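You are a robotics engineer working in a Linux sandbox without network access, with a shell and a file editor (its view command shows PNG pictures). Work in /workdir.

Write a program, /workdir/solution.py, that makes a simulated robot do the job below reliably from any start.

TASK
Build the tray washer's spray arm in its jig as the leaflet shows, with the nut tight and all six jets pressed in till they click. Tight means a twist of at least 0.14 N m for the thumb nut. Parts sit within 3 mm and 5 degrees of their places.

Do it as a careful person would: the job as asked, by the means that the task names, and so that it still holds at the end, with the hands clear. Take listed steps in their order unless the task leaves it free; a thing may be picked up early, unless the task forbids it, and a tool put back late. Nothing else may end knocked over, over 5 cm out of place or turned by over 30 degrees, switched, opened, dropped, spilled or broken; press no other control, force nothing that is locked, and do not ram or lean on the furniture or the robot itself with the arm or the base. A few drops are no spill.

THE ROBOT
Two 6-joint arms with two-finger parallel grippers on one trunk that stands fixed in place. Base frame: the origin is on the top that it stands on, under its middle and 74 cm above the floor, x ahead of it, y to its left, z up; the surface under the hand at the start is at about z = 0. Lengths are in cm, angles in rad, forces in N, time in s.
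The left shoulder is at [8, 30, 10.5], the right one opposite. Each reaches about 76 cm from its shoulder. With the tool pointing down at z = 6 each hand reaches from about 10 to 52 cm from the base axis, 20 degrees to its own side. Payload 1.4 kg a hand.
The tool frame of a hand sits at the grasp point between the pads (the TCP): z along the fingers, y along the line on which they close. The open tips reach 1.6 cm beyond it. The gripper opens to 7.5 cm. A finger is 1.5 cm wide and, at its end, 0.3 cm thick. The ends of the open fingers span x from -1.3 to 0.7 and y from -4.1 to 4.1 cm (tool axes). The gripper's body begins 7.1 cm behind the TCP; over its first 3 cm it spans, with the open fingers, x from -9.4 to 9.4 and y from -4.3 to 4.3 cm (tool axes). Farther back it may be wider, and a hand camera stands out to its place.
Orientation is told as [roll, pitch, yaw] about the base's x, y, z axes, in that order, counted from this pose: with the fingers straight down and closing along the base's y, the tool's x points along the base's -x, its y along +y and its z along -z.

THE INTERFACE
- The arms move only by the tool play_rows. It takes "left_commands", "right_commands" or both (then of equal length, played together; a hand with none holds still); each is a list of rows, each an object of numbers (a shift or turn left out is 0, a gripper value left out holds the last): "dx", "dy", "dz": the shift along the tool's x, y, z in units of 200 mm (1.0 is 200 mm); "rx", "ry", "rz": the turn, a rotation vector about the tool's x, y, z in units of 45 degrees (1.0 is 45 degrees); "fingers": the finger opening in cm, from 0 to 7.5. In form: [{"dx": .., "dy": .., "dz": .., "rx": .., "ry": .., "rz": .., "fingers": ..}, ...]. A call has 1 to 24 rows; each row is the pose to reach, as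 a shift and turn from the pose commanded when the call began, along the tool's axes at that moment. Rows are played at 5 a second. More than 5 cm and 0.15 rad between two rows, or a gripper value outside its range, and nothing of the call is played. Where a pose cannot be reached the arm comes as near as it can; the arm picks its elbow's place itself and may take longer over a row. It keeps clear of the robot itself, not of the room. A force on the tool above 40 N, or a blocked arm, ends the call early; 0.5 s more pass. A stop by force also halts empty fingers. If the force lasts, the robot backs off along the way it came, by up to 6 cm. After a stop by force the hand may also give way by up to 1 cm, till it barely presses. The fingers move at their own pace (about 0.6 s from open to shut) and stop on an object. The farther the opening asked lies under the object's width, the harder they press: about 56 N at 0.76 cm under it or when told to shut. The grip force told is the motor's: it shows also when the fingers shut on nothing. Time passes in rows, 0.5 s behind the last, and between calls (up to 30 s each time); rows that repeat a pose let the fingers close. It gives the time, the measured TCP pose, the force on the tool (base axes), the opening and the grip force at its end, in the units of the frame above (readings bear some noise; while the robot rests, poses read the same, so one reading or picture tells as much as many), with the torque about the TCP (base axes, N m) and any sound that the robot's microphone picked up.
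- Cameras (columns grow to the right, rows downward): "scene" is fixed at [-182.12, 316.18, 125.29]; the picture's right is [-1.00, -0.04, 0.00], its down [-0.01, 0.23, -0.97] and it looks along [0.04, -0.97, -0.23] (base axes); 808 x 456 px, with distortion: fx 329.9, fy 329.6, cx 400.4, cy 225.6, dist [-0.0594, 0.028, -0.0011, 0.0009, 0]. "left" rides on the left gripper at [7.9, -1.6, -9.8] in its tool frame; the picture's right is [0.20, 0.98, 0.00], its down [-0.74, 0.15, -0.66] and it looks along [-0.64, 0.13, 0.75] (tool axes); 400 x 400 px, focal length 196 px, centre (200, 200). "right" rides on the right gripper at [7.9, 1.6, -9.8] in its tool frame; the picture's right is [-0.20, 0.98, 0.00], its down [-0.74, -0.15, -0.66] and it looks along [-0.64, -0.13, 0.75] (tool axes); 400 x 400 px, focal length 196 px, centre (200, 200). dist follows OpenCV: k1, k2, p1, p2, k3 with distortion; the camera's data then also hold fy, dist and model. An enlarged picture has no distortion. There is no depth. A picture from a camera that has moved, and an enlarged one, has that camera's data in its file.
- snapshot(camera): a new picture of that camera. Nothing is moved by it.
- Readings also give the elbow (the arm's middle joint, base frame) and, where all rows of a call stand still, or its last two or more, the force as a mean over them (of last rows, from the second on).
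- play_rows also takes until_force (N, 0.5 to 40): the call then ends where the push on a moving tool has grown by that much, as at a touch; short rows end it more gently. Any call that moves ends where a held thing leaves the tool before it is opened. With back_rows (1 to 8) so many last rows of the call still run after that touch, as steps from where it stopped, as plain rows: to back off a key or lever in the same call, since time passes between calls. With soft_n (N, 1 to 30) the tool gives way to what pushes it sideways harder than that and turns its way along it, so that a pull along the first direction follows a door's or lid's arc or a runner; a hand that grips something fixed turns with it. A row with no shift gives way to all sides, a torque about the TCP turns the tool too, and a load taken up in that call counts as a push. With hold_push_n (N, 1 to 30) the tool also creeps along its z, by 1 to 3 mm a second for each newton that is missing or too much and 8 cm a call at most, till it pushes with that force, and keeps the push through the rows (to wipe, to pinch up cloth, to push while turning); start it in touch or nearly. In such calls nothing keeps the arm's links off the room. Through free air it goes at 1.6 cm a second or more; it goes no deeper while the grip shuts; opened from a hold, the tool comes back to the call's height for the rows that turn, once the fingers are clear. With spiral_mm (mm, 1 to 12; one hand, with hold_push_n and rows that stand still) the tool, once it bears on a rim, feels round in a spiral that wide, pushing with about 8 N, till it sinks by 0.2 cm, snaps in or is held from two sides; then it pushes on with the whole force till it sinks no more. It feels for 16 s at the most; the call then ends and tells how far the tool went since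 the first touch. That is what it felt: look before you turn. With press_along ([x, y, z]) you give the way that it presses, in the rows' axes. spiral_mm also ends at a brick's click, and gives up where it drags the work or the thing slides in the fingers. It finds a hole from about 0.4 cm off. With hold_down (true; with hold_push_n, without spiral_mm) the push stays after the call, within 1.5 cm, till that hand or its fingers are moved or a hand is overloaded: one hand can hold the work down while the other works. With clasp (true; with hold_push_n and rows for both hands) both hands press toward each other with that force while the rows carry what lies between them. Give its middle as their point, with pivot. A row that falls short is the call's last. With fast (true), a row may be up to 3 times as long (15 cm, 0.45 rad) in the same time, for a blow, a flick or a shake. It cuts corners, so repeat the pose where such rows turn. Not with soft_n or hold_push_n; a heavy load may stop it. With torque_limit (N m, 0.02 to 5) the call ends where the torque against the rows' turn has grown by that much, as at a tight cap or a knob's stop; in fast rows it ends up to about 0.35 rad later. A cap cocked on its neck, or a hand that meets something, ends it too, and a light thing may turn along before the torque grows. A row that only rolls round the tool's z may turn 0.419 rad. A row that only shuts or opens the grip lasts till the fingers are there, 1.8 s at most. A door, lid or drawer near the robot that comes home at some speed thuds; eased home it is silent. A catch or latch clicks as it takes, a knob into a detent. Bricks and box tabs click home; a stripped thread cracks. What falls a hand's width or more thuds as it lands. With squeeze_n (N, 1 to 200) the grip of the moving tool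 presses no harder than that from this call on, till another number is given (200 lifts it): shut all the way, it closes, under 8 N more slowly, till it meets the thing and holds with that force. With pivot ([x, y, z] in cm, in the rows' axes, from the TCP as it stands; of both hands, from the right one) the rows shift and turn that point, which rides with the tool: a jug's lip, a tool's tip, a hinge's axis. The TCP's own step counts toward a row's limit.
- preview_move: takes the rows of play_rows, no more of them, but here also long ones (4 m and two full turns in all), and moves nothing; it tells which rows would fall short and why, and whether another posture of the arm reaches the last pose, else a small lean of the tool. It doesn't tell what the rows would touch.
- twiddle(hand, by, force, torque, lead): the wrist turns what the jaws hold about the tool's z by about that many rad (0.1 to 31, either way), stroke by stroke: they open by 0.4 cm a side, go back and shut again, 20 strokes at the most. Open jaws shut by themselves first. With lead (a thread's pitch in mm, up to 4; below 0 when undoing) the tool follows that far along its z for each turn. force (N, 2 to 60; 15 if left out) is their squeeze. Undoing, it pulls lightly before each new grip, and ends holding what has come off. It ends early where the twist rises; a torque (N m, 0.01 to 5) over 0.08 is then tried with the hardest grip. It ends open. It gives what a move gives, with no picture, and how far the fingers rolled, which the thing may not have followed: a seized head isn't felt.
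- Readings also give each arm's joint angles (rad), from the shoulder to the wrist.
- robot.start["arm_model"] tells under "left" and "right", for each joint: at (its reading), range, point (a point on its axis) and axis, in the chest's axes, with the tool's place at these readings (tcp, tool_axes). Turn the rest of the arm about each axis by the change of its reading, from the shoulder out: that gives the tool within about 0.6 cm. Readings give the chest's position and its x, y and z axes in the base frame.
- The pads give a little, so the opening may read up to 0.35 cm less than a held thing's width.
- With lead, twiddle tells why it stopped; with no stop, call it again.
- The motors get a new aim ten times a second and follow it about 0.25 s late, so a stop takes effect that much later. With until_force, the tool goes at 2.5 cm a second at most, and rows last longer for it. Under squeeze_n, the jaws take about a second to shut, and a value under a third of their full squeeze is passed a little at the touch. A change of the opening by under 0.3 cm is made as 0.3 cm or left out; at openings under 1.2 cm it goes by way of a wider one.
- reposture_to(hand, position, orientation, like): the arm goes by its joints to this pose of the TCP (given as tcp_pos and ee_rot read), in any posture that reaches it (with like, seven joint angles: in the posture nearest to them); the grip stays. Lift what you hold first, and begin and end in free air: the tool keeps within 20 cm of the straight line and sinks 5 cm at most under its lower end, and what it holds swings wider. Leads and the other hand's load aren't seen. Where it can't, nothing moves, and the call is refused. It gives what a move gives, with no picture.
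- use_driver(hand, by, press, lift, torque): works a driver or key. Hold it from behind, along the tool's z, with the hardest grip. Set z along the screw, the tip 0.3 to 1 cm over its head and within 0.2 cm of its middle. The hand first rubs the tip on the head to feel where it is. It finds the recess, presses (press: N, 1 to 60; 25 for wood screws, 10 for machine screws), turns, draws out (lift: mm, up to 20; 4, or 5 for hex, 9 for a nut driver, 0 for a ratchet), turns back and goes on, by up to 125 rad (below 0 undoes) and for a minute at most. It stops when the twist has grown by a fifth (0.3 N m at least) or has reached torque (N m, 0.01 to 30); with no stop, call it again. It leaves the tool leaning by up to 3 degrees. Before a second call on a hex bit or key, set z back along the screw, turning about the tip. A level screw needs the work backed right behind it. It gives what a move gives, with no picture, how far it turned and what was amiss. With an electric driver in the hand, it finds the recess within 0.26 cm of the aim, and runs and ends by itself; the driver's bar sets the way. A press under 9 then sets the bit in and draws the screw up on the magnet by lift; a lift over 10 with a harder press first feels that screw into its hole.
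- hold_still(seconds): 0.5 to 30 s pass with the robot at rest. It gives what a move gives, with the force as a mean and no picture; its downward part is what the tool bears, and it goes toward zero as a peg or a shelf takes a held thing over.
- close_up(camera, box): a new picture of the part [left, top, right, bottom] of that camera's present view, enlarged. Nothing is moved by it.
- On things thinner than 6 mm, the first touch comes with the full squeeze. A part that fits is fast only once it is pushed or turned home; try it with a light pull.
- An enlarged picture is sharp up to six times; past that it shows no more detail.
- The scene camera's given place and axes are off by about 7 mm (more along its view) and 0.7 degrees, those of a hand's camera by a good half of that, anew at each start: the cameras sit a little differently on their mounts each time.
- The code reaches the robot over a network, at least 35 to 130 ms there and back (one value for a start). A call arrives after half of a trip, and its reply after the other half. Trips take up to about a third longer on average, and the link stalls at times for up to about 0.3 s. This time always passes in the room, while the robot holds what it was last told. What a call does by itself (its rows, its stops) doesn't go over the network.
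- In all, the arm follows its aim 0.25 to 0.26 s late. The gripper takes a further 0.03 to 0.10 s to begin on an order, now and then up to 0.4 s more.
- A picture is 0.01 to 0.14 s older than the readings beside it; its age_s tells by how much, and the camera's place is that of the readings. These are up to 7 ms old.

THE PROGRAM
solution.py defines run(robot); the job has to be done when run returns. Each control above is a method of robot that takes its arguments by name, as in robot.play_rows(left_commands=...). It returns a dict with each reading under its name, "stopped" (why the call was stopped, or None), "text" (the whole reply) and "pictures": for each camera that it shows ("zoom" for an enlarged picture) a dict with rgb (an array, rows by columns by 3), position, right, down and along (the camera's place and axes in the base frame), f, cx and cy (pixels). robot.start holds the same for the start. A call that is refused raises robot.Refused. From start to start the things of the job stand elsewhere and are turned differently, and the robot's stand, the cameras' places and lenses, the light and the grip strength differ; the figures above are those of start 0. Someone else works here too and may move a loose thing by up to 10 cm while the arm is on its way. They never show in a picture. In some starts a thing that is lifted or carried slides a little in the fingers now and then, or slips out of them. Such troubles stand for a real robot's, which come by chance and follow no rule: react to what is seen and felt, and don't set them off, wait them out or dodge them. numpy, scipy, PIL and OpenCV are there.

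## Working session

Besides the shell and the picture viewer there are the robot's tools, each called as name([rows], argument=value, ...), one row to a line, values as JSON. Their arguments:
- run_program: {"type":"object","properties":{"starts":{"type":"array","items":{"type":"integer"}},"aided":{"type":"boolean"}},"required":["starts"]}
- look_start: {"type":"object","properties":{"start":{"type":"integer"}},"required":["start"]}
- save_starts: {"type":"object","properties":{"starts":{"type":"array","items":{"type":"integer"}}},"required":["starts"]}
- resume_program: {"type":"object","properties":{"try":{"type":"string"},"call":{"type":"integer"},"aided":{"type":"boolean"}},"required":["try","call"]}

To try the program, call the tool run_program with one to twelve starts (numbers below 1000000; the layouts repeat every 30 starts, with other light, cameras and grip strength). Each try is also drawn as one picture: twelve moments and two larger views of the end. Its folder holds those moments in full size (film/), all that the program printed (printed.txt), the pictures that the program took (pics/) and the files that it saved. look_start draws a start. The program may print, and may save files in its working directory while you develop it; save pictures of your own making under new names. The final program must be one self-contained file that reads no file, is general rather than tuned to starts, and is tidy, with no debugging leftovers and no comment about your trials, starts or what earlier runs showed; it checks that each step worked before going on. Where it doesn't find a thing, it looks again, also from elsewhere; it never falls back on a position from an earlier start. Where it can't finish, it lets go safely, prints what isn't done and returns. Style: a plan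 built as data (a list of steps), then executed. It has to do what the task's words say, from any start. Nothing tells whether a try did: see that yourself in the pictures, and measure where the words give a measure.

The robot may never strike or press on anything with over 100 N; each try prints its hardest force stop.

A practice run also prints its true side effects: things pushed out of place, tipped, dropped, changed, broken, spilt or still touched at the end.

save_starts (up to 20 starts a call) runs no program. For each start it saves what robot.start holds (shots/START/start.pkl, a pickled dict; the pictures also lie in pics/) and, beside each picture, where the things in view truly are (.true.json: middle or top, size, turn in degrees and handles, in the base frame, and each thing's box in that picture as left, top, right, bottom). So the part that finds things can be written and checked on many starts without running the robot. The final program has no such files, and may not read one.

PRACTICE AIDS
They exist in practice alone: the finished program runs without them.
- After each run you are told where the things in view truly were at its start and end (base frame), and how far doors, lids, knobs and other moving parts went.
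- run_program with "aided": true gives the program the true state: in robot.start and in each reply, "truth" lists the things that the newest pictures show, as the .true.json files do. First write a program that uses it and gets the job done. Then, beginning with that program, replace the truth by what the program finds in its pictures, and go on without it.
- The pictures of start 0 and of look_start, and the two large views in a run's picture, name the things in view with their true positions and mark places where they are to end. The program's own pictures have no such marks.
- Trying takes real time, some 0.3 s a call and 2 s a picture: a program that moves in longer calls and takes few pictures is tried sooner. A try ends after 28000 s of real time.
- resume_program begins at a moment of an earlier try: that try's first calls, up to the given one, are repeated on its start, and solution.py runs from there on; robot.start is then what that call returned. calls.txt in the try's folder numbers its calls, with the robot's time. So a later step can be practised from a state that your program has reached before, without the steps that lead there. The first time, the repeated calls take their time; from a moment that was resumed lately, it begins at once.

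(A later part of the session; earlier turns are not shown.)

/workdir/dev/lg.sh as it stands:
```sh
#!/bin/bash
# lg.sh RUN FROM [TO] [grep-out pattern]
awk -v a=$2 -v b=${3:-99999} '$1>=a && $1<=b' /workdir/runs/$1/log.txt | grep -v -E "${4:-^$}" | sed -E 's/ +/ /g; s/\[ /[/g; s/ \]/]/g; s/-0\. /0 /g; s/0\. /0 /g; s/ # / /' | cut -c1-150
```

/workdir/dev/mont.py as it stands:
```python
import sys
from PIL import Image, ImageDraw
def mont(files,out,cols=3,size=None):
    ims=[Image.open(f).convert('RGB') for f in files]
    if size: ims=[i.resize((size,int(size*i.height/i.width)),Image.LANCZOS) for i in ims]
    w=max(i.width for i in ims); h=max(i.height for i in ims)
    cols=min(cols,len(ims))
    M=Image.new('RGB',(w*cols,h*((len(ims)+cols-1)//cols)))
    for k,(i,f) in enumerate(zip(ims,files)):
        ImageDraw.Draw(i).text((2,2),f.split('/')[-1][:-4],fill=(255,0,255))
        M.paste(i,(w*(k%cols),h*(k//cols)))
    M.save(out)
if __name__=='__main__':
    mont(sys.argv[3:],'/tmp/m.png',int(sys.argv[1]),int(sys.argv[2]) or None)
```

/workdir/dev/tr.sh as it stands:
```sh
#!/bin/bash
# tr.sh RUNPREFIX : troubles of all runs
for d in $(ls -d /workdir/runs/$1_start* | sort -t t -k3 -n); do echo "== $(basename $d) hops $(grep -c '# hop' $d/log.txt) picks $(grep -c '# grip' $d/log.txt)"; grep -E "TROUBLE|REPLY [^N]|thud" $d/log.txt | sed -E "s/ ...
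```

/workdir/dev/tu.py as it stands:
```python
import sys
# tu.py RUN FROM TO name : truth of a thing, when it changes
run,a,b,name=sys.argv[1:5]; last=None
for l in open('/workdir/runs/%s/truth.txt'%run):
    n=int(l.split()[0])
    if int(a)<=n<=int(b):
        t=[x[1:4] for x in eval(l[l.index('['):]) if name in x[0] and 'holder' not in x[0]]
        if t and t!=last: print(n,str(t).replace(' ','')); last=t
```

```bash
cd /workdir
bash dev/tr.sh 034 16
```

```text
== 034_start3 hops 9 picks 24
315 lay the spray tube over the axle 'the tube does not go in'
317 lay the spray tube over the axle 'the tube cannot be fitted as it is held'
669 REPLY stopped in row 2 (right hand): the arm was blocked; the commanded pose is now the measured one []
== 034_start4 hops 3 picks 42
484 REPLY stopped in row 6 (left hand): the held thing left the tool; the commanded pose is now the measured one []
484 push an end stopper in 'the arm was stopped on its way'
== 034_start7 hops 0 picks 18
245 put the thumb nut on 'the fingers have missed the nut'
881 REPLY stopped in row 21 (left hand): the held thing left the tool; the commanded pose is now the measured one ['heard: thud']
881 press a blue jet in 'the arm was stopped on its way'
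905 press a blue jet in 'the fingers have missed the blue jet'
914 press a blue jet in 'no hand can take the blue jet' x3
918 press a blue jet in 'the blue jet does not lie as expected'
962 press a blue jet in 'the blue jet is not where it seemed to be'
1034 REPLY stopped in row 9 (right hand): the arm was blocked (arm near the robot's body); the commanded pose is now the measured 
1034 press a blue jet in 'the arm was stopped on its way'
== 034_start9 hops 5 picks 12
128 put the bearing ring over the axle 'a pose is out of reach' x4
254 put the thumb nut on 'the nut is not where it seemed to be'
487 push an end stopper in 'the stopper and its seat do not show'
693 push an end stopper in 'the stopper does not sit as it should'
769 push an end stopper in 'the stopper and its seat do not show' x4
854 push an end stopper in 'the stopper is not where it seemed to be'
878 push an end stopper in 'the stopper and its seat do not show' x4
== 034_start11 hops 0 picks 6
60 clear the jig 'the nut is not where it seemed to be'
285 lay the spray tube over the axle 'the tube does not sit as it should'
308 lay the spray tube over the axle 'the fingers have missed the tube'
320 lay the spray tube over the axle 'the tube does not lie as expected'
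323 lay the spray tube over the axle 'the tube is not where it seemed to be' x2
351 lay the spray tube over the axle 'the nut is not where it seemed to be'
380 lay the spray tube over the axle 'the tube is not where it seemed to be'
407 lay the spray tube over the axle 'no hand can take the tube'
459 REPLY stopped in row 2 (left hand): the force on the tool passed its limit at 45 N (the readings are from after the stop); the
460 REPLY stopped in row 4 (left hand): the force on the tool changed by as much as was asked; the commanded pose now lies on the 
460 lay the spray tube over the axle 'the fingers have met something'
473 lay the spray tube over the axle 'the tube does not lie as expected'
474 REPLY stopped in row 3 (left hand): the force on the tool passed its limit at 40 N (the readings are from after the stop); the
485 REPLY stopped in row 3 (left hand): the force on the tool passed its limit at 43 N (the readings are from after the stop); the
486 REPLY stopped in row 4 (left hand): the force on the tool changed by as much as was asked; the commanded pose now lies on the 
486 lay the spray tube over the axle 'the fingers have met something'
== 034_start13 hops 4 picks 20
1102 press a red jet in 'the red jet and its seat do not show' x2
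== 034_start14 hops 1 picks 16
== 034_start15 hops 0 picks 18
== 034_start16 hops 6 picks 6
330 lay the spray tube over the axle 'the tube does not go in'
== 034_start17 hops 0 picks 16
== 034_start18 hops 0 picks 26
1004 press a red jet in 'the red jet cannot be fitted as it is held' x8
== 034_start19 hops 3 picks 16
```

```bash
cd /workdir && bash dev/lg.sh 034_start9 56 130 'route|\[.(stopper|axle|ring|nut|blue|red)' | sed -n '18,90p'
```

```text
56 red [40 49.2 1.] 1.0 red jet 0.81
56 red [30 64. 1.] 0.99 red jet 0.74
56 MARK STEP 1 clear the jig clock 52 real 113 cpu 14
56 MARK STEP 2 set the axle into the jig's pocket clock 52 real 113 cpu 14
58 fit tube q 0.88 ev 436/537 strain 1.5 [0.24 -0.02 0.18 -0.2 0.11 -0.34]
59 fit axle q 0.88 ev 1019/1171 strain 3.5 [-0.15 0.06 -0.2 -0.33 0.08 6.71]
59 fit axle q 0.86 ev 995/1212 strain 1.7 [-0.31 0.22 -0.63 -0.35 0.06 6.71]
59 fit axle q 0.86 ev 992/1281 strain 6.8 [-0.67 0.57 -1.63 -0.35 0.06 6.69]
59 plan axle 0 [10.36 -1.55 3.39] home 0.00 direct 0.22
62 fit axle q 0.77 ev 1352/1637 strain 4.9 [0.02 -0.41 0.38 -0.86 0.42 0.04]
62 fit axle q 0.77 ev 1352/1658 strain 2.6 [0.02 -0.41 0.38 -0.86 0.42 0.04]
66 fit axle q 0.78 ev 1217/1518 strain 0.9 [0.02 -0.12 0.12 -0.25 0.12 0.01]
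66 fit axle q 0.78 ev 1218/1471 strain 0.4 [0.02 -0.12 0.12 -0.25 0.12 0.02]
69 fit axle q 0.79 ev 1136/1386 strain 0.8 [0.04 -0.08 0.05 -0.14 0.03 0.22]
69 fit axle q 0.79 ev 1136/1442 strain 0.1 [0.04 -0.08 0.05 -0.14 0.04 0.27]
69 at grasp [0.04 0.06 0.07 -0.01 0 -0.]
70 grip axle 1.51 1.60 [-0.03 -0.06 -0.1 0.01 0 0.]
73 fit axle q 0.82 ev 1031/1165 strain 0.3 [0 -0.02 -0.03 -0.47 0.25 -0.34]
73 fit axle q 0.82 ev 1030/1170 strain 0.1 [0 -0.02 -0.03 -0.47 0.25 -0.35]
75 fit axle q 0.82 ev 983/1233 strain 2.6 [0.02 0.06 -0.1 0.05 0.21 0.04]
75 fit axle q 0.78 ev 917/1228 strain 0.5 [0.05 0.05 -0.13 -0.13 0.07 -0.86]
76 fit jig q 0.78 ev 881/1452 strain 7.3 [-0.06 -0.05 0.02 -0.57 0.77 -0.19]
76 fit tube q 0.87 ev 402/480 strain 5.9 [-0.03 -0.07 0.13 -0.11 0.73 -0.03]
76 fit holder q 0.82 ev 149/205 strain 4.3 [0.03 0.16 0.21 -0.1 0.04 0.11]
77 fit jig q 0.85 ev 1115/1531 strain 5.6 [0.03 0.03 -0.09 -0.15 0.42 -0.13]
77 fit axle q 0.75 ev 772/1008 strain 0.7 [0.01 0.01 -0.04 -0.08 -0.03 -0.19]
77 fit axle q 0.75 ev 735/1014 strain 0.6 [0.06 0.04 -0.12 -0.19 -0.23 -1.08]
77 miss 0.10
80 fit jig q 0.91 ev 1423/1575 strain 2.6 [0.01 0.03 -0.06 -0.15 0.33 -0.09]
80 fit axle q 0.76 ev 770/981 strain 0.3 [0.01 0.01 -0.02 -0.02 -0.04 -0.12]
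80 fit axle q 0.75 ev 712/959 strain 0.6 [0.07 0.04 -0.13 -0.17 -0.31 -1.11]
80 miss 0.14
83 fit jig q 0.93 ev 1738/1782 strain 3.2 [-0.01 0.03 -0.05 -0.25 0.39 0.01]
83 fit axle q 0.63 ev 682/1035 strain 0.2 [0.01 0 0.01 0.08 -0.23 0.05]
83 fit axle q 0.71 ev 888/1095 strain 0.4 [-0.06 -0.07 0.17 0.12 0.04 0.32]
83 miss 0.11
86 fit jig q 0.92 ev 1639/1775 strain 3.9 [-0.02 0.03 -0.01 -0.2 0.52 -0.05]
86 fit axle q 0.74 ev 933/1105 strain 0.0 [0 -0.01 0.01 -0.02 -0.02 -0.01]
86 fit axle q 0.64 ev 705/1133 strain 0.3 [0.08 0.06 -0.14 -0.1 -0.31 -0.28]
86 miss 0.12
89 fit jig q 0.93 ev 1606/1748 strain 3.2 [-0.07 -0.05 -0.01 -0.22 0.43 -0.13]
89 fit axle q 0.74 ev 928/1114 strain 0.1 [0 -0.01 0.01 -0.05 -0.04 -0.06]
89 fit axle q 0.74 ev 927/1005 strain 0.0 [0 -0.01 0.01 -0.05 -0.04 -0.06]
89 miss 0.08
92 fit jig q 0.93 ev 1389/1563 strain 2.7 [0.02 0.02 -0.01 -0.39 0.15 -0.06]
92 fit axle q 0.75 ev 974/1176 strain 0.1 [0 -0.01 0.02 -0.01 -0.03 -0.05]
92 fit axle q 0.76 ev 975/1068 strain 0.0 [0 -0.01 0.02 -0.01 -0.03 -0.03]
92 miss 0.17
94 MARK aimed clock 111 real 181 cpu 22
95 touch left 1.17 lag 0.12 [-0.04 0.05 -0.01 0 0 -0.] [0.7 0.2 -1.9]
96 touch left 0.79 lag 0.05 [0.08 0.05 0.02 0 0 0.] [4.5 0.2 -0.7]
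97 touch left 0.64 lag 0.20 [0.05 0.03 0.01 0 0 0.] [1.5 0.2 -1.8]
98 touch left 0.42 lag 0.28 [0.07 0.02 0.01 0 0 0.] [1.9 0.8 -0.7]
99 touch left 0.09 lag 0.24 [0.1 0.02 0.02 0 0 0.] [-0.1 -0.5 -1.5]
100 touch left 0.06 lag 0.78 [0.08 -0.01 0.02 0 0 0.] [2.2 -0.4 1.9]
101 touch left 0.03 lag 1.29 [0.07 -0.05 0.01 0.01 0 -0.] [4.2 -0.9 6.2]
105 fit jig q 0.86 ev 1807/2156 strain 7.8 [-0.07 0 -0.08 -0.73 0.07 -0.23]
105 fit axle q 0.73 ev 704/891 strain 2.0 [-0.02 0.05 0.11 0.71 -0.38 0.49]
105 seated [0.02 0.02 0.09 -0.01 -0.01 0.]
105 MARK STEP 3 put the bearing ring over the axle clock 122 real 191 cpu 22
109 fit ring q 0.88 ev 1395/1689 strain 0.3 [-0.03 0.05 0.17 0.01 -0.2 1.02]
109 fit ring q 0.88 ev 1395/1695 strain 0.1 [0.06 -0.07 -0.23 0.01 -0.2 0.93]
109 fit ring q 0.88 ev 1413/1784 strain 4.3 [0.28 -0.39 -1.23 0.02 -0.2 -14.3]
109 plan ring 0 [49.05 -15.35 0.6] home 0.98 direct 2.74
111 fit ring q 0.89 ev 1519/1799 strain 0.4 [0.06 0.11 0.07 0.03 -0.12 0.35]
111 fit ring q 0.89 ev 1521/1807 strain 0.1 [0.06 0.11 0.07 0.03 -0.07 1.37]
113 fit ring q 0.92 ev 1800/1990 strain 0.4 [-0.01 0.04 0.01 0.07 -0.17 -0.01]
115 fit ring q 0.92 ev 1918/2129 strain 0.1 [0.02 0.02 0.02 -0.02 -0.06 0.12]
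115 at grasp [-0.07 -0.05 -0.01 0 0 0.]
116 grip ring 3.19 3.40 [0.04 0.07 -0.01 0 0 -0.]
119 fit ring q 0.90 ev 1510/1817 strain 0.2 [0.01 -0.01 -0.02 -0.08 -0.38 0.27]
119 fit ring q 0.90 ev 1497/1723 strain 0.2 [0.01 -0.01 -0.02 -0.08 -0.39 0.74]
126 fit ring q 0.87 ev 1447/1686 strain 2.8 [0.05 -0.07 0 0.39 0.02 -0.09]
```

```bash
cd /workdir && d=runs/034_start9; python dev/mont.py 4 400 $d/fits/0076.jpg $d/fits/0077.jpg $d/fits/0092.jpg $d/fits/0105.jpg; python dev/tu.py 034_start9 100 900 "brass axle" | awk '{k=$2$3$4$5$6; if(k!=p)print; p=k}' | head -20; bash dev/lg.sh 034_start9 126 200 'route|\[.(stopper|axle|ring|nut|blue|red)' | head -50
```

```text
100 [[[32.5,19.0,4.6],90.0,0]]
243 [[[32.5,18.9,4.6],90.0,0]]
289 [[[32.5,19.0,4.6],90.0,0]]
290 [[[32.5,19.0,4.6],90.0,1]]
294 [[[32.5,19.0,4.6],90.0,0]]
305 [[[32.5,19.0,4.6],89.0,0]]
316 [[[32.5,19.0,4.6],88.0,0]]
324 [[[32.5,19.0,4.6],89.0,1]]
326 [[[32.5,19.0,4.6],88.0,0]]
375 [[[32.5,19.0,4.6],88.0,1]]
377 [[[32.5,19.0,4.6],89.0,0]]
385 [[[32.5,19.0,4.6],88.0,0]]
386 [[[32.5,19.0,4.6],89.0,1]]
387 [[[32.5,19.0,4.6],89.0,0]]
395 [[[32.5,19.0,4.6],88.0,0]]
396 [[[32.5,19.0,4.6],88.0,1]]
397 [[[32.5,19.0,4.6],88.0,0]]
404 [[[32.5,19.0,4.6],89.0,0]]
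407 [[[32.5,19.0,4.6],88.0,0]]
511 [[[32.5,19.0,4.6],89.0,0]]
126 fit ring q 0.87 ev 1447/1686 strain 2.8 [0.05 -0.07 0 0.39 0.02 -0.09]
126 fit ring q 0.88 ev 1453/2025 strain 0.4 [0.05 -0.07 0 0.41 0 1.03]
127 fit jig q 0.91 ev 796/881 strain 10.5 [0.8 0.19 0.24 0.12 -0.49 -0.2]
127 fit tube q 0.91 ev 699/789 strain 2.1 [0.01 0.04 0.07 -0.04 0.45 -0.21]
127 gone nut [9.59 12.31 0.8]
127 black [10 13.2 1.] 0.27 nut 0.00
127 black [9.6 12. 1.] 0.19 nut 0.00
127 black [11.2 12.8 1.] 0.19 nut 0.00
128 fit jig q 0.90 ev 1015/1133 strain 12.6 [0.03 0 -0.15 -0.47 -0.55 0.07]
128 fit ring q 0.84 ev 681/844 strain 2.0 [0 -0.03 -0.1 0.53 0 0.02]
128 fit ring q 0.84 ev 681/844 strain 0.4 [0.01 -0.03 -0.11 0.68 -0.25 0.54]
128 miss 0.90
128 TROUBLE put the bearing ring over the axle Trouble('a pose is out of reach')
128 TROUBLE put the bearing ring over the axle Trouble('a pose is out of reach')
128 detour 2.30 ('right', array([30., -10.]), 0.24000000000000005, 3.31)
130 TROUBLE put the bearing ring over the axle Trouble('a pose is out of reach')
130 detour 2.30 ('right', array([30., -10.]), 0.24000000000000005, 3.31)
132 TROUBLE put the bearing ring over the axle Trouble('a pose is out of reach')
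132 detour 2.32 ('right', array([30., -10.]), 0.24000000000000005, 3.31)
137 touch left 0.32 lag 0.00 [-0.01 0 0 0 0 0.] [0.7 -0.3 0.3]
138 touch left 0.03 lag 0.01 [0.02 0 0.01 0 0 0.] [0.3 0.2 0.6]
139 touch left -0.05 lag 0.23 [0.11 -0.01 0.05 0 0.01 -0.] [-1.8 -0.6 1.6]
140 touch left -0.07 lag 0.51 [0.12 0.01 0.05 0 0.01 -0.] [-1.7 -1.1 3.7]
141 touch left -0.09 lag 0.79 [0.16 0.05 0.07 0 0.01 -0.] [0.1 -1.8 5.1]
145 fit ring q 0.87 ev 1528/1849 strain 0.3 [-0.15 0.15 0.03 0.07 0.41 -1.04]
145 fit ring q 0.87 ev 1533/1858 strain 0.1 [-0.15 0.15 0.03 0.07 0.41 -1.22]
145 plan ring 0 [29.92 -9.91 0.6] home 0.99 direct 0.99
150 fit ring q 0.89 ev 1792/2071 strain 2.1 [0.06 -0.02 0.24 -0.68 0.26 0.21]
150 fit ring q 0.89 ev 1780/2029 strain 0.9 [0.06 -0.01 0.24 -0.7 0.26 -2.53]
153 fit ring q 0.91 ev 1827/2095 strain 1.1 [-0.05 -0.04 0.09 -0.43 0.11 0.12]
153 fit ring q 0.91 ev 1813/2058 strain 0.3 [-0.05 -0.03 0.1 -0.4 0.15 1.46]
158 fit ring q 0.93 ev 1811/2009 strain 1.0 [-0.04 -0.03 0.06 -0.38 0.04 0.06]
159 at grasp [-0.02 -0.06 -0.04 0 0 -0.]
160 grip ring 3.16 3.40 [-0.01 0.05 0.05 0 0 0.]
162 fit ring q 0.93 ev 1409/1552 strain 0.3 [-0.03 0.01 0.04 0.05 0.09 0.24]
164 fit ring q 0.88 ev 1348/1569 strain 0.2 [-0.01 0.02 0.02 0 0.05 0.15]
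164 fit ring q 0.89 ev 1351/1687 strain 0.3 [-0.01 0.02 0.02 -0.01 0.06 1.01]
165 fit jig q 0.79 ev 596/838 strain 13.3 [0.21 0.03 -0.31 -0.42 0.29 -0.14]
165 fit tube q 0.87 ev 499/592 strain 7.2 [-0.06 0.04 0.2 0.07 0.52 -0.19]
166 fit jig q 0.80 ev 1114/1668 strain 16.8 [0.1 -0.11 -0.2 -0.58 -0.03 -0.22]
166 fit axle q 0.67 ev 270/385 strain 2.3 [-0.01 -0.04 -0.08 0.07 0.21 -0.02]
166 fit ring q 0.92 ev 480/529 strain 0.5 [-0.02 0.03 0.02 0.38 0.2 0.04]
166 miss 0.52
169 fit jig q 0.78 ev 1513/2033 strain 5.5 [-0.03 0.13 -0.01 -0.14 0.15 -0.32]
169 fit axle q 0.69 ev 213/300 strain 1.0 [0.03 -0.03 -0.04 0.12 0.04 -0.01]
169 fit ring q 0.84 ev 548/655 strain 0.3 [-0.01 0.03 0.03 0.12 0.06 -0.04]
169 fit ring q 0.85 ev 551/722 strain 0.0 [-0.02 0.03 0.03 0.14 0.06 -0.18]
169 miss 0.03
172 fit jig q 0.80 ev 1559/1975 strain 2.9 [0 0 0.04 -0.23 0.12 -0.34]
172 fit axle q 0.69 ev 160/229 strain 0.8 [0.02 -0.04 -0.03 0.08 0.03 -0.02]
```

View /tmp/m.png

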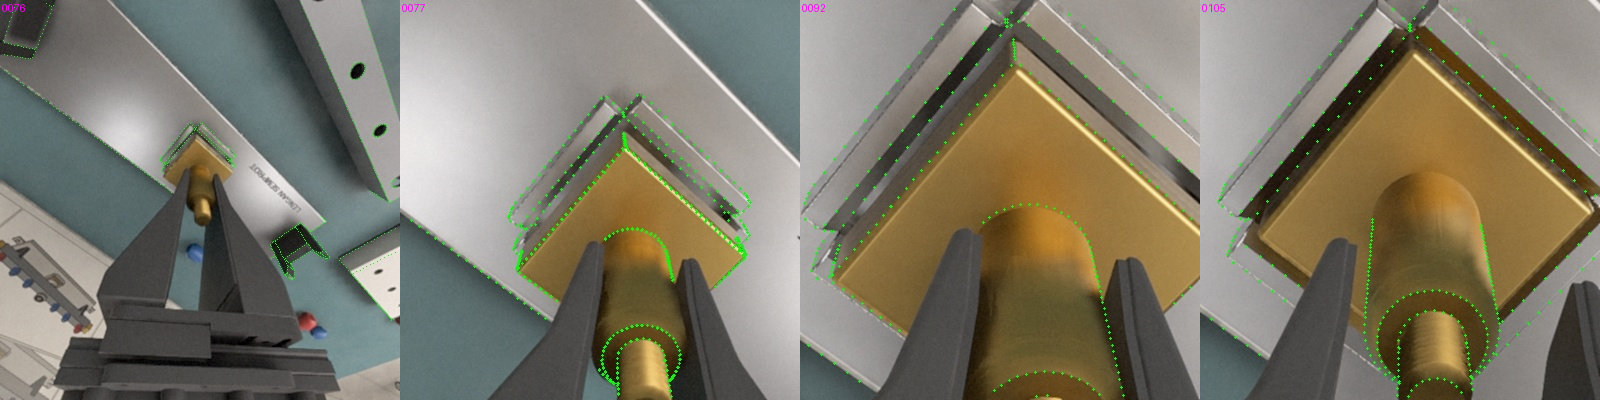

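```bash
cd /workdir && python dev/tu.py 034_start9 500 720 "spray tube" | awk '{k=$2$3$4$5$6; if(k!=p)print; p=k}' | head; bash dev/lg.sh 034_start9 466 700 'route|\[.(stopper|axle|ring|nut|blue|red)|fit (nut|axle|holder|leaf)' | cut -c1-125 | awk 'NR<48 || /hop|TROUB|eased|MARK|seated|REPLY/'
```

```text
500 [[[32.5,19.0,5.1],90.0,0]]
510 [[[32.5,19.1,5.1],90.0,0]]
514 [[[32.5,19.2,5.2],90.0,0]]
515 [[[32.5,19.2,5.3],90.0,1]]
517 [[[32.5,19.3,5.3],90.0,1]]
521 [[[32.5,19.3,5.4],90.0,1]]
528 [[[32.5,19.4,5.4],90.0,1]]
530 [[[32.5,19.2,5.3],90.0,1]]
531 [[[32.5,19.0,5.2],90.0,0]]
533 [[[32.5,18.9,5.3],90.0,1]]
466 fit stopper q 0.87 ev 1421/1606 strain 4.4 [0.07 -0.2 0.01 -0.4 0.34 -0.27]
466 fit stopper q 0.87 ev 1427/1682 strain 0.3 [0.07 -0.21 0.01 -0.43 0.36 -0.27]
471 fit stopper q 0.77 ev 651/806 strain 5.6 [0.09 -0.17 -0.04 -0.72 0.06 -0.28]
471 fit stopper q 0.84 ev 985/771 strain 26.5 [0.04 -0.1 -0.24 -7.5 -3.56 0.99]
473 at grasp [-0.04 -0.04 -0.09 0 0 -0.]
474 grip stopper 2.52 2.56 [0.06 0.08 0.11 0 0 0.01]
476 fit stopper q 0.79 ev 758/768 strain 7.8 [0.06 -0.25 0.1 0.04 0.21 -0.13]
476 fit stopper q 0.91 ev 625/817 strain 0.8 [-0.03 0.03 -0.24 -9.23 -4.9 -0.27]
479 fit stopper q 0.83 ev 571/502 strain 0.8 [-0.02 -0.1 -0.01 -0.02 0.02 0.08]
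479 fit stopper q 0.86 ev 807/513 strain 3.0 [-0.07 -0.42 0.27 10.46 0.26 0.23]
480 fit jig q 0.71 ev 215/314 strain 2.7 [-0.12 0.07 0.02 0.32 0.38 0.38]
481 fit tube q 0.77 ev 151/192 strain 0.2 [0.02 -0.01 0.01 -0.09 0.03 0.06]
481 fit stopper q 0.84 ev 579/506 strain 0.3 [-0.01 -0.05 0 -0.02 -0.01 0.09]
481 fit stopper q 0.88 ev 821/579 strain 2.3 [-0.06 -0.34 0.27 10.52 0.17 0.3]
481 miss 0.33
484 fit tube q 0.00 ev 0/155 strain 0.0 [-0.04 -0.06 -0.22 0.06 0.22 0.04]
484 fit stopper q 0.85 ev 594/518 strain 0.2 [-0.01 -0.03 0 0 -0.14 0.03]
484 fit stopper q 0.79 ev 700/564 strain 0.0 [-0.01 -0.04 0.02 0.87 -0.14 0.]
484 miss 0.02
487 fit tube q 0.00 ev 0/158 strain 0.0 [-0.07 -0.02 -0.15 0.22 0.16 -0.09]
487 fit stopper q 0.85 ev 587/519 strain 0.1 [-0.01 -0.02 0 0 -0.06 0.04]
487 fit stopper q 0.83 ev 857/456 strain 1.7 [-0.03 -0.25 0.27 10.59 -0.31 0.27]
487 TROUBLE push an end stopper in Trouble('the stopper and its seat do not show')
490 fit stopper q 0.84 ev 589/519 strain 0.3 [0 -0.01 0 0 -0.18 0.11]
490 fit stopper q 0.90 ev 833/580 strain 1.7 [-0.04 -0.27 0.27 10.55 -0.04 0.37]
491 fit jig q 0.72 ev 228/321 strain 1.8 [-0.13 0.05 -0.01 0.22 0.3 0.24]
492 fit tube q 0.00 ev 0/150 strain 0.0 [0 0.02 -0.04 0.26 0 0.01]
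492 fit stopper q 0.85 ev 590/519 strain 1.3 [0 -0.01 0 -0.02 -0.14 0.45]
492 fit stopper q 0.89 ev 828/581 strain 1.8 [-0.04 -0.28 0.27 10.52 0.05 0.25]
492 miss 0.05
495 fit tube q 0.00 ev 0/141 strain 0.0 [-0.03 -0.01 -0.09 0.09 0.09 0.]
495 fit stopper q 0.88 ev 632/701 strain 2.6 [0.01 0.01 0 0.04 -0.08 0.63]
495 fit stopper q 0.82 ev 769/661 strain 1.3 [0 0 0.02 0.89 -0.08 1.21]
495 miss 0.16
498 fit tube q 0.00 ev 0/157 strain 0.0 [-0.03 -0.01 -0.11 0.3 0.1 -0.]
498 fit stopper q 0.82 ev 658/532 strain 8.1 [-0.04 -0.18 -0.01 -0.02 0.28 0.37]
498 fit stopper q 0.85 ev 765/582 strain 2.3 [-0.06 -0.29 0.26 10.59 -0.4 0.44]
498 miss 0.02
501 fit tube q 0.92 ev 158/336 strain 2.3 [-0.05 -0.03 -0.15 0.18 0.21 -0.01]
501 fit stopper q 0.85 ev 603/692 strain 1.0 [-0.01 0.02 0.01 -0.05 -0.01 0.34]
501 fit stopper q 0.89 ev 420/658 strain 2.5 [0 0.26 0.01 1.26 0.04 1.51]
501 miss 0.12
504 fit tube q 0.91 ev 144/160 strain 0.0 [0 0 0.01 -0.02 -0.01 0.]
504 fit stopper q 0.88 ev 613/492 strain 0.3 [0 0.01 0 0.03 -0.1 0.16]
504 fit stopper q 0.86 ev 744/465 strain 2.1 [-0.04 -0.3 0.27 10.49 0.02 -0.54]
504 miss 0.07
507 fit tube q 0.90 ev 144/160 strain 0.1 [0.01 0.01 0.02 -0.03 -0.04 0.]
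507 MARK aimed clock 711 real 819 cpu 52
532 eased 2.38 [1.3 0.9 -1.2]
532 hop [0.22 0 0.]
559 eased 2.60 [0.9 5.6 -2.2]
559 hop [0.11 0 -0.19]
585 eased 2.44 [-1.1 1.2 -0.7]
585 hop [-0.11 0 -0.19]
612 eased 2.48 [1.5 6.9 -4.5]
612 hop [-0.22 0 -0.]
638 eased 2.53 [-0.1 2.8 0.8]
638 hop [-0.11 0 0.19]
665 eased 2.53 [1.2 1.3 -0.4]
684 eased 4.07 [3.6 2.7 0.3]
693 TROUBLE push an end stopper in Trouble('the stopper does not sit as it should')
```

```bash
cd /workdir && d=runs/034_start9; python dev/mont.py 4 400 $d/fits/0471.jpg $d/fits/0476.jpg $d/fits/0480.jpg $d/fits/0481.jpg $d/fits/0487.jpg $d/fits/0501.jpg $d/fits/0507.jpg $d/fits/069[0-3].jpg; bash dev/lg.sh 034_start9 507 560 'route' | cut -c1-110 | head -56; python dev/tu.py 034_start9 500 533 "end stopper" | awk '{k=$2$3$4$5$6; if(k!=p)print; p=k}' | head -20
```

```text
507 fit tube q 0.90 ev 144/160 strain 0.1 [0.01 0.01 0.02 -0.03 -0.04 0.]
507 fit nut q 0.70 ev 115/179 strain 0.1 [0.02 -0.01 0 -0.04 0.04 -0.03]
507 fit stopper q 0.86 ev 606/692 strain 1.1 [-0.01 0.02 0 0 -0.04 0.36]
507 fit stopper q 0.89 ev 433/657 strain 2.1 [0 0.23 0 1.25 -0.09 1.42]
507 miss 0.06
507 MARK aimed clock 711 real 819 cpu 52
508 touch left 3.33 lag 0.06 [-0.1 -0.18 -0.07 0.01 -0.01 -0.] [0.5 0.9 1.6]
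509 touch left 3.09 lag 0.12 [0.02 0.11 0.02 0 0 0.] [-2.3 -1.4 0.]
510 touch left 3.07 lag 0.40 [0.12 0.09 0.09 0 0.01 0.] [2.1 0 -0.7]
511 touch left 2.98 lag 0.61 [0.17 0.16 0.12 0 0.01 0.01] [-1.2 -2.5 0.2]
512 touch left 2.88 lag 0.81 [0.25 0.1 0.19 0 0.01 0.01] [-0.9 -3.7 0.4]
513 touch left 2.83 lag 1.07 [0.43 0.07 0.32 0 0.01 0.01] [0.2 -3.8 0.8]
514 touch left 2.40 lag 0.93 [0.59 0.11 0.44 0.01 0.01 -0.] [0.3 -2.3 1.1]
515 push 5 left 2.27 [0.25 0.05 0.19 0 0 -0.] [-2.8 -3.8 -3.1] 
516 push 7 left 2.22 [0.22 0.07 0.16 0 0 -0.01] [0.2 -4.6 -2.2] 
517 push 9 left 2.17 [0.21 0.05 0.16 0 0 -0.] [1.8 -7.3 -0.9] 
518 push 11 left 2.12 [0.2 0.07 0.15 0 0 -0.] [-0.3 -10.1 -1.8] 
519 push 13 left 2.03 [0.16 0.08 0.12 0 0 -0.01] [0.4 -11.9 -1.3] 
520 push 15 left 1.83 [0.1 0.09 0.07 0 0 -0.] [-0.1 -14.3 -2.1] 
521 push 17 left 1.77 [0.01 0.07 0.01 0 0 -0.] [-0.9 -17. -1.6] 
522 push 19 left 1.72 [-0.01 0.05 -0.01 0 0 -0.] [-1.5 -20 -0.3] 
523 push 21 left 1.65 [-0.04 0.07 -0.03 0 0 -0.01] [-1.5 -21.6 -2.2] 
524 push 23 left 1.61 [-0.05 0.05 -0.04 0 0 -0.01] [-2.2 -24.2 -1.] 
525 push 25 left 1.58 [-0.08 0.06 -0.06 0 0 -0.01] [0.3 -25.6 0.2] 
526 push 27 left 1.53 [-0.1 0.05 -0.07 0 -0.01 -0.01] [-2.4 -28.8 -1.8] 
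527 push 29 left 1.48 [-0.12 0.03 -0.09 0 -0.01 -0.01] [-1.2 -30 0.] 
528 push 31 left 1.43 [-0.14 0.04 -0.1 0 -0.01 -0.01] [-0.2 -30.8 0.8] 
529 push 33 left 1.38 [-0.19 0.05 -0.14 0 -0.01 -0.01] [-5.7 -34.2 -1.3] 
532 eased 2.38 [1.3 0.9 -1.2]
532 hop [0.22 0 0.]
536 touch left 2.69 lag 0.34 [0.03 0.09 0.02 -0.01 0 0.01] [2. 3.4 -2.7]
537 touch left 2.66 lag 0.61 [0.06 0.11 0.05 0 0.01 0.01] [1.8 2.2 -0.6]
538 touch left 2.58 lag 0.82 [0.07 0.23 0.05 0.01 0.01 0.01] [0.2 1.1 -0.7]
539 touch left 2.54 lag 1.04 [0.13 0.21 0.09 0.01 0.01 0.01] [0.7 0.1 -2.2]
540 touch left 2.44 lag 1.15 [0.19 0.2 0.14 0.01 0.01 0.01] [-3.3 -3.4 -0.6]
541 touch left 2.36 lag 1.20 [0.3 0.18 0.22 0 0 0.] [-1.1 -0.8 -0.5]
542 push 5 left 2.24 [0.04 0.19 0.03 0 0 0.] [-0.8 -1.8 -3.6] 
543 push 7 left 2.09 [-0.15 0.12 -0.11 0 -0.01 -0.] [-1.6 -1.9 -3.4] 
544 push 9 left 2.04 [-0.18 0.08 -0.13 0 -0.01 -0.] [-0.7 -4.9 -2.2] 
545 push 11 left 2.00 [-0.23 0.08 -0.18 0 -0.02 -0.] [-0.7 -7.5 -2.1] 
546 push 13 left 1.93 [-0.27 0.08 -0.2 0 -0.02 -0.] [-0.2 -8.3 -1.2] 
547 push 15 left 1.89 [-0.3 0.08 -0.22 0 -0.02 -0.] [-2.3 -10 -2.8] 
548 push 17 left 1.83 [-0.37 0.09 -0.28 -0.01 -0.02 -0.] [-1.9 -11.9 -2.3] 
549 push 19 left 1.76 [-0.4 0.08 -0.3 -0.01 -0.02 -0.] [-1.9 -15.7 -1.1] 
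550 push 21 left 1.69 [-0.47 0.04 -0.35 -0.01 -0.02 -0.01] [-2.4 -17.3 -2.3] 
551 push 23 left 1.66 [-0.5 0.04 -0.37 -0.01 -0.02 -0.01] [-1.5 -20.4 -1.2] 
552 push 25 left 1.62 [-0.52 0.04 -0.39 -0.01 -0.02 -0.01] [-0.8 -21.7 -1.1] 
553 push 27 left 1.52 [-0.52 0.03 -0.39 -0.01 -0.02 -0.01] [-1. -24.9 0.5] 
554 push 29 left 1.47 [-0.55 0.03 -0.41 -0.01 -0.02 -0.01] [-4.8 -29.7 -2.8] 
555 push 31 left 1.43 [-0.58 0.04 -0.43 -0.01 -0.02 -0.01] [1. -29.1 1.] 
556 push 33 left 1.40 [-0.6 0.03 -0.45 -0.01 -0.02 -0.01] [-1. -31.2 -0.3] 
559 eased 2.60 [0.9 5.6 -2.2]
559 hop [0.11 0 -0.19]
500 [[[43.2,42.6,1.0],-128.0,0],[[32.3,-1.9,5.5],-89.0,11]]
502 [[[43.2,42.6,1.0],-128.0,0],[[32.4,-1.8,5.6],-90.0,11]]
503 [[[43.2,42.6,1.0],-128.0,0],[[32.5,-1.8,5.5],-90.0,11]]
505 [[[43.2,42.6,1.0],-128.0,0],[[32.5,-1.8,5.6],-90.0,11]]
506 [[[43.2,42.6,1.0],-128.0,0],[[32.4,-1.8,5.5],-90.0,10]]
508 [[[43.2,42.6,1.0],-128.0,0],[[32.6,-1.6,5.7],-90.0,11]]
509 [[[43.2,42.6,1.0],-128.0,0],[[32.4,-1.3,5.6],-90.0,11]]
510 [[[43.2,42.6,1.0],-128.0,0],[[32.3,-1.3,5.4],-90.0,10]]
511 [[[43.2,42.6,1.0],-128.0,0],[[32.3,-1.2,5.4],-90.0,10]]
512 [[[43.2,42.6,1.0],-128.0,0],[[32.4,-1.2,5.3],-90.0,10]]
513 [[[43.2,42.6,1.0],-128.0,0],[[32.4,-1.1,5.0],-90.0,10]]
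514 [[[43.2,42.6,1.0],-128.0,0],[[32.4,-0.7,4.9],-90.0,10]]
515 [[[43.2,42.6,1.0],-128.0,0],[[32.4,-0.6,5.2],-90.0,10]]
518 [[[43.2,42.6,1.0],-128.0,0],[[32.4,-0.6,5.3],-90.0,10]]
519 [[[43.2,42.6,1.0],-128.0,0],[[32.4,-0.5,5.3],-90.0,10]]
520 [[[43.2,42.6,1.0],-128.0,0],[[32.4,-0.4,5.3],-90.0,10]]
521 [[[43.2,42.6,1.0],-128.0,0],[[32.4,-0.4,5.4],-90.0,10]]
522 [[[43.2,42.6,1.0],-128.0,0],[[32.4,-0.3,5.4],-90.0,10]]
523 [[[43.2,42.6,1.0],-128.0,0],[[32.4,-0.3,5.5],-90.0,10]]
526 [[[43.2,42.6,1.0],-128.0,0],[[32.5,-0.3,5.5],-90.0,10]]
```

View /tmp/m.png

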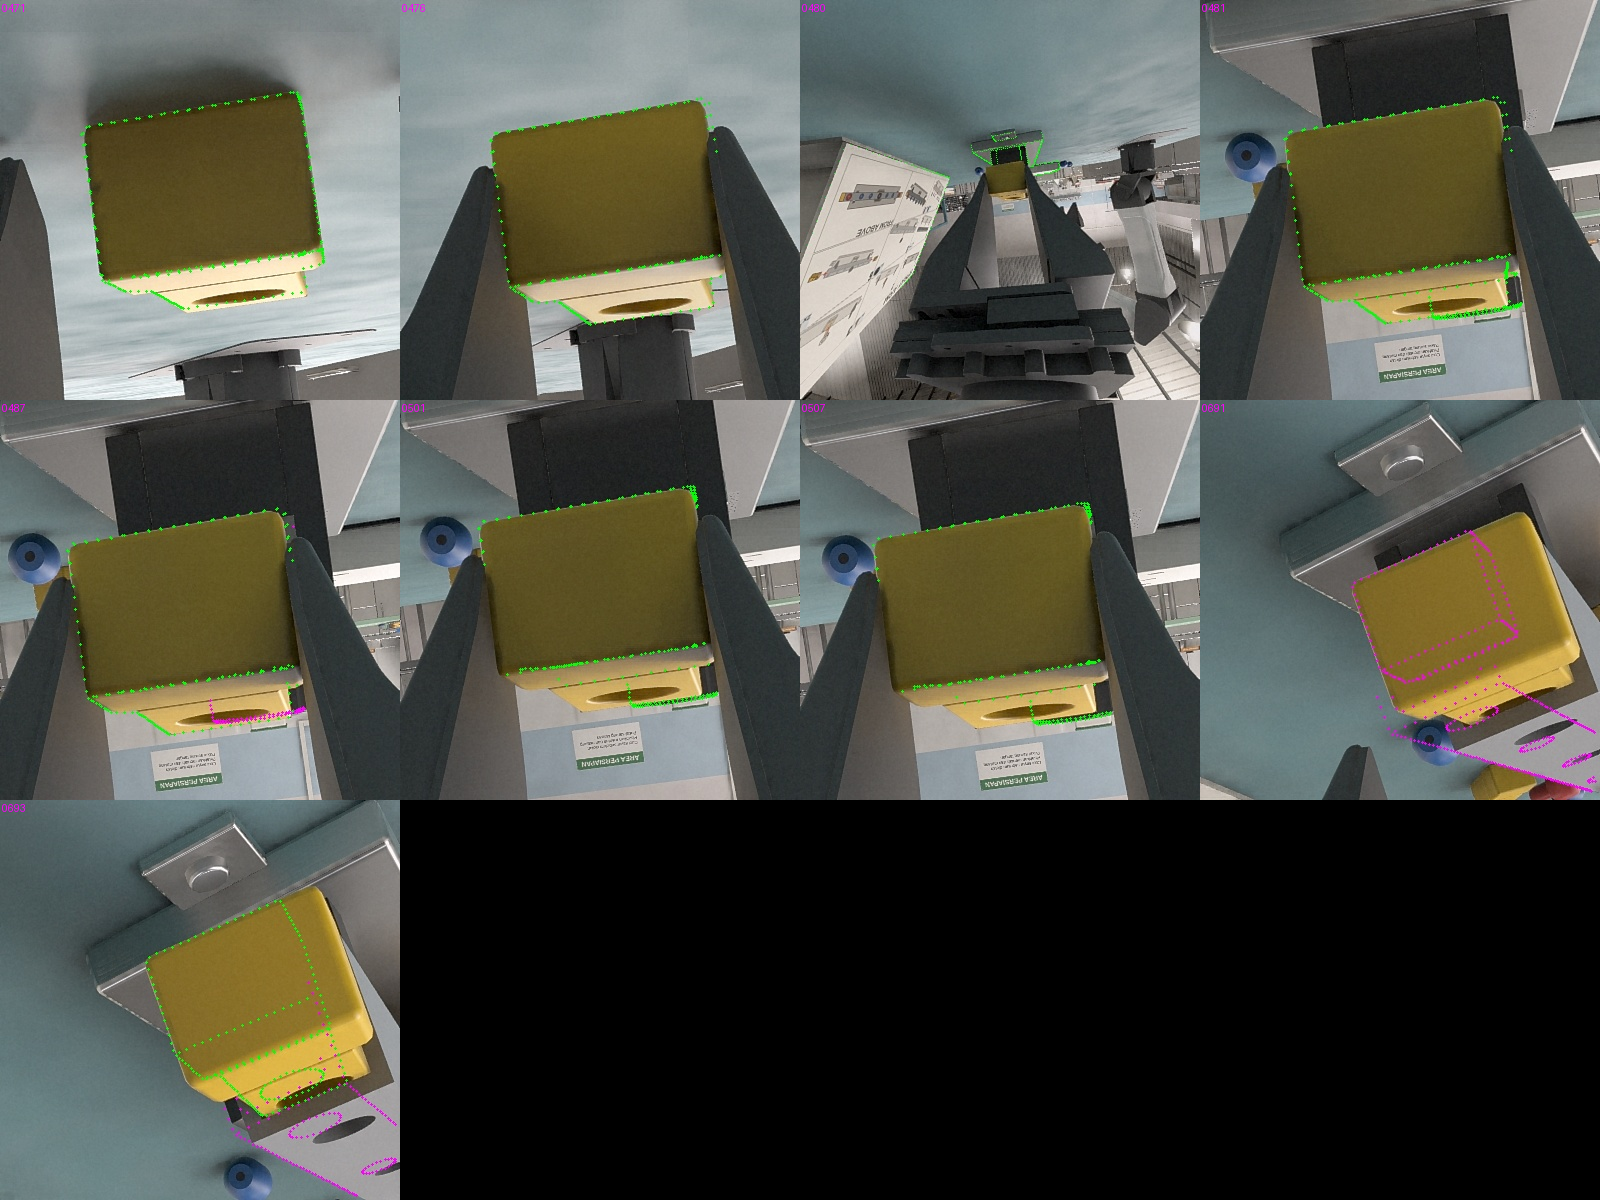

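```bash
cd /workdir && bash dev/lg.sh 034_start3 560 1260 | grep -E "plan|detour|grip|MARK" | cut -c1-120 | head -40; echo; bash dev/lg.sh 034_start4 1100 2000 | grep -E "plan|detour|grip|MARK" | cut -c1-120 | head -34
```

```text
564 MARK STEP 7 push an end stopper in clock 764 real 909 cpu 41
568 plan stopper 0 [-1.55 12.89 0.93] home 1.99 direct inf
568 detour 4.93 ('left', array([13.2, 9.6]), np.float64(0.6800000000000059), np.float64(4.800000000000001))
580 grip stopper 4.70 4.80 [-0.04 0.07 -0.08 0 0 0.]
600 plan stopper 0 [13.31 10.45 0.93] home 1.99 direct 1.99
618 grip stopper 2.50 2.56 [-0.05 0 0.02 0 0 0.]
638 MARK aimed clock 866 real 999 cpu 49
672 MARK STEP 8 push an end stopper in clock 903 real 1047 cpu 49
679 plan stopper 0 [72.32 27.43 0.93] home inf direct inf
679 detour 27.51 ('left', array([32.8, -7.2]), np.float64(2.5911693432739265), np.float64(5.075259892656803))
692 grip stopper 4.75 5.08 [0.28 0.09 0.25 0 0 -0.]
720 plan stopper 0 [33.1 -8.52 0.94] home inf direct inf
720 detour 24.59 ('right', array([32.8, -7.2]), np.float64(0.454), np.float64(2.54))
731 grip stopper 2.47 2.54 [-0.01 0 -0.13 0 0 0.]
754 plan stopper 0 [32.02 -7.65 0.94] home inf direct inf
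754 detour 24.59 ('right', array([32.8, -7.2]), np.float64(0.454), np.float64(2.54))
767 grip stopper 2.50 2.54 [0.14 -0.05 -0.03 0 0 -0.]
790 plan stopper 0 [31.95 -7.66 0.94] home inf direct inf
790 detour 24.59 ('right', array([32.8, -7.2]), np.float64(0.454), np.float64(2.54))
801 grip stopper 2.50 2.54 [0.1 -0.02 -0.1 0 0 -0.01]
826 plan stopper 0 [32.14 -8.06 0.95] home inf direct inf
826 detour 24.59 ('right', array([32.8, -7.2]), np.float64(0.454), np.float64(2.54))
841 grip stopper 2.47 2.54 [0.01 0.13 -0.05 0 0 -0.]
865 plan stopper 0 [32.31 -7.98 0.95] home inf direct inf
865 detour 24.59 ('right', array([32.8, -7.2]), np.float64(0.454), np.float64(2.54))
876 grip stopper 2.47 2.54 [-0.01 -0.06 -0.07 0 0 -0.]
900 plan stopper 0 [32. -7.71 0.93] home inf direct inf
900 detour 24.59 ('right', array([32.8, -7.2]), np.float64(0.454), np.float64(2.54))
909 grip stopper 2.47 2.54 [-0.09 0 -0.06 0 0 0.]
928 plan stopper 0 [32.45 -7.92 0.95] home inf direct inf
928 detour 24.59 ('right', array([32.8, -7.2]), np.float64(0.454), np.float64(2.54))
944 grip stopper 2.47 2.54 [-0.11 -0.1 -0.07 0 0 0.]
968 plan stopper 0 [32.15 -7.57 0.94] home inf direct inf
968 detour 24.59 ('right', array([32.8, -7.2]), np.float64(0.454), np.float64(2.54))
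979 grip stopper 2.50 2.54 [0.03 -0.04 -0.04 0 0 0.]
1003 plan stopper 0 [31.96 -7.78 0.94] home inf direct inf
1003 detour 24.59 ('right', array([32.8, -7.2]), np.float64(0.454), np.float64(2.54))
1016 grip stopper 2.50 2.54 [-0.06 -0.09 -0.1 0 0 -0.]
1039 plan stopper 0 [32.35 -8.04 0.95] home inf direct inf
1039 detour 24.59 ('right', array([32.8, -7.2]), np.float64(0.454), np.float64(2.54))

1102 grip blue jet 1.75 1.91 [0.04 0.02 0.06 0 0 0.]
1123 MARK aimed clock 1494 real 1501 cpu 97
1139 MARK STEP 10 press a blue jet in clock 1511 real 1521 cpu 97
1145 plan blue jet 0 [38.55 -8.1 0.96] home 1.69 direct inf
1145 detour 4.47 ('right', array([21.6, -12.8]), np.float64(0.5688971787005026), np.float64(2.290017925956012))
1162 grip blue jet 2.14 2.29 [0.05 -0.11 0.04 0 0 0.]
1183 plan blue jet 0 [21.64 -13.11 0.96] home 1.69 direct 1.69
1199 grip blue jet 1.76 1.91 [0 0.01 0.01 0 0 -0.]
1219 MARK aimed clock 1619 real 1597 cpu 101
1236 MARK STEP 11 press a blue jet in clock 1636 real 1620 cpu 102
1240 plan blue jet 0 [15.27 -4.25 0.95] home 2.02 direct inf
1240 detour 4.50 ('right', array([21.6, -10.]), np.float64(0.391), np.float64(1.91))
1254 grip blue jet 1.81 1.91 [0.01 -0.02 -0.01 0 0 0.]
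1276 plan blue jet 0 [21.62 -10.21 0.95] home 2.02 direct 2.05
1293 grip blue jet 1.75 1.91 [0.06 -0.05 0.02 0 0 -0.]
1309 MARK aimed clock 1724 real 1698 cpu 106
1323 MARK STEP 12 press a blue jet in clock 1739 real 1720 cpu 107
1327 plan blue jet 0 [26.24 10.02 0.96] home inf direct inf
1327 detour 23.84 ('left', array([21.6, -4.4]), np.float64(0.5717791920374569), np.float64(2.8267919203745686))
1337 grip blue jet 2.70 2.83 [-0.01 -0.04 -0.06 0 0 -0.]
1362 plan blue jet 0 [21.02 -4.31 0.96] home inf direct inf
1362 detour 23.51 ('left', array([21.6, -4.4]), np.float64(0.391), np.float64(1.9100000000000001))
1375 grip blue jet 1.81 1.91 [-0.06 0.01 -0.09 -0.01 0.01 0.]
1400 plan blue jet 0 [21.15 -4.33 0.96] home inf direct inf
1400 detour 23.51 ('left', array([21.6, -4.4]), np.float64(0.391), np.float64(1.9100000000000001))
1410 grip blue jet 1.81 1.91 [0.03 0 -0.03 0 0 -0.]
1434 plan blue jet 0 [21.26 -4.6 0.96] home inf direct inf
1434 detour 23.51 ('left', array([21.6, -4.4]), np.float64(0.391), np.float64(1.9100000000000001))
1448 grip blue jet 1.76 1.91 [0.1 0.06 0.04 0 0 -0.]
1473 plan blue jet 0 [21.39 -4.37 0.96] home inf direct inf
1473 detour 23.51 ('left', array([21.6, -4.4]), np.float64(0.391), np.float64(1.91))
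1482 grip blue jet 1.76 1.91 [0.07 -0.03 -0.17 0 0 0.]
1507 plan blue jet 0 [21.66 -4.26 0.96] home inf direct inf
1507 detour 23.51 ('left', array([21.6, -4.4]), np.float64(0.391), np.float64(1.91))
```

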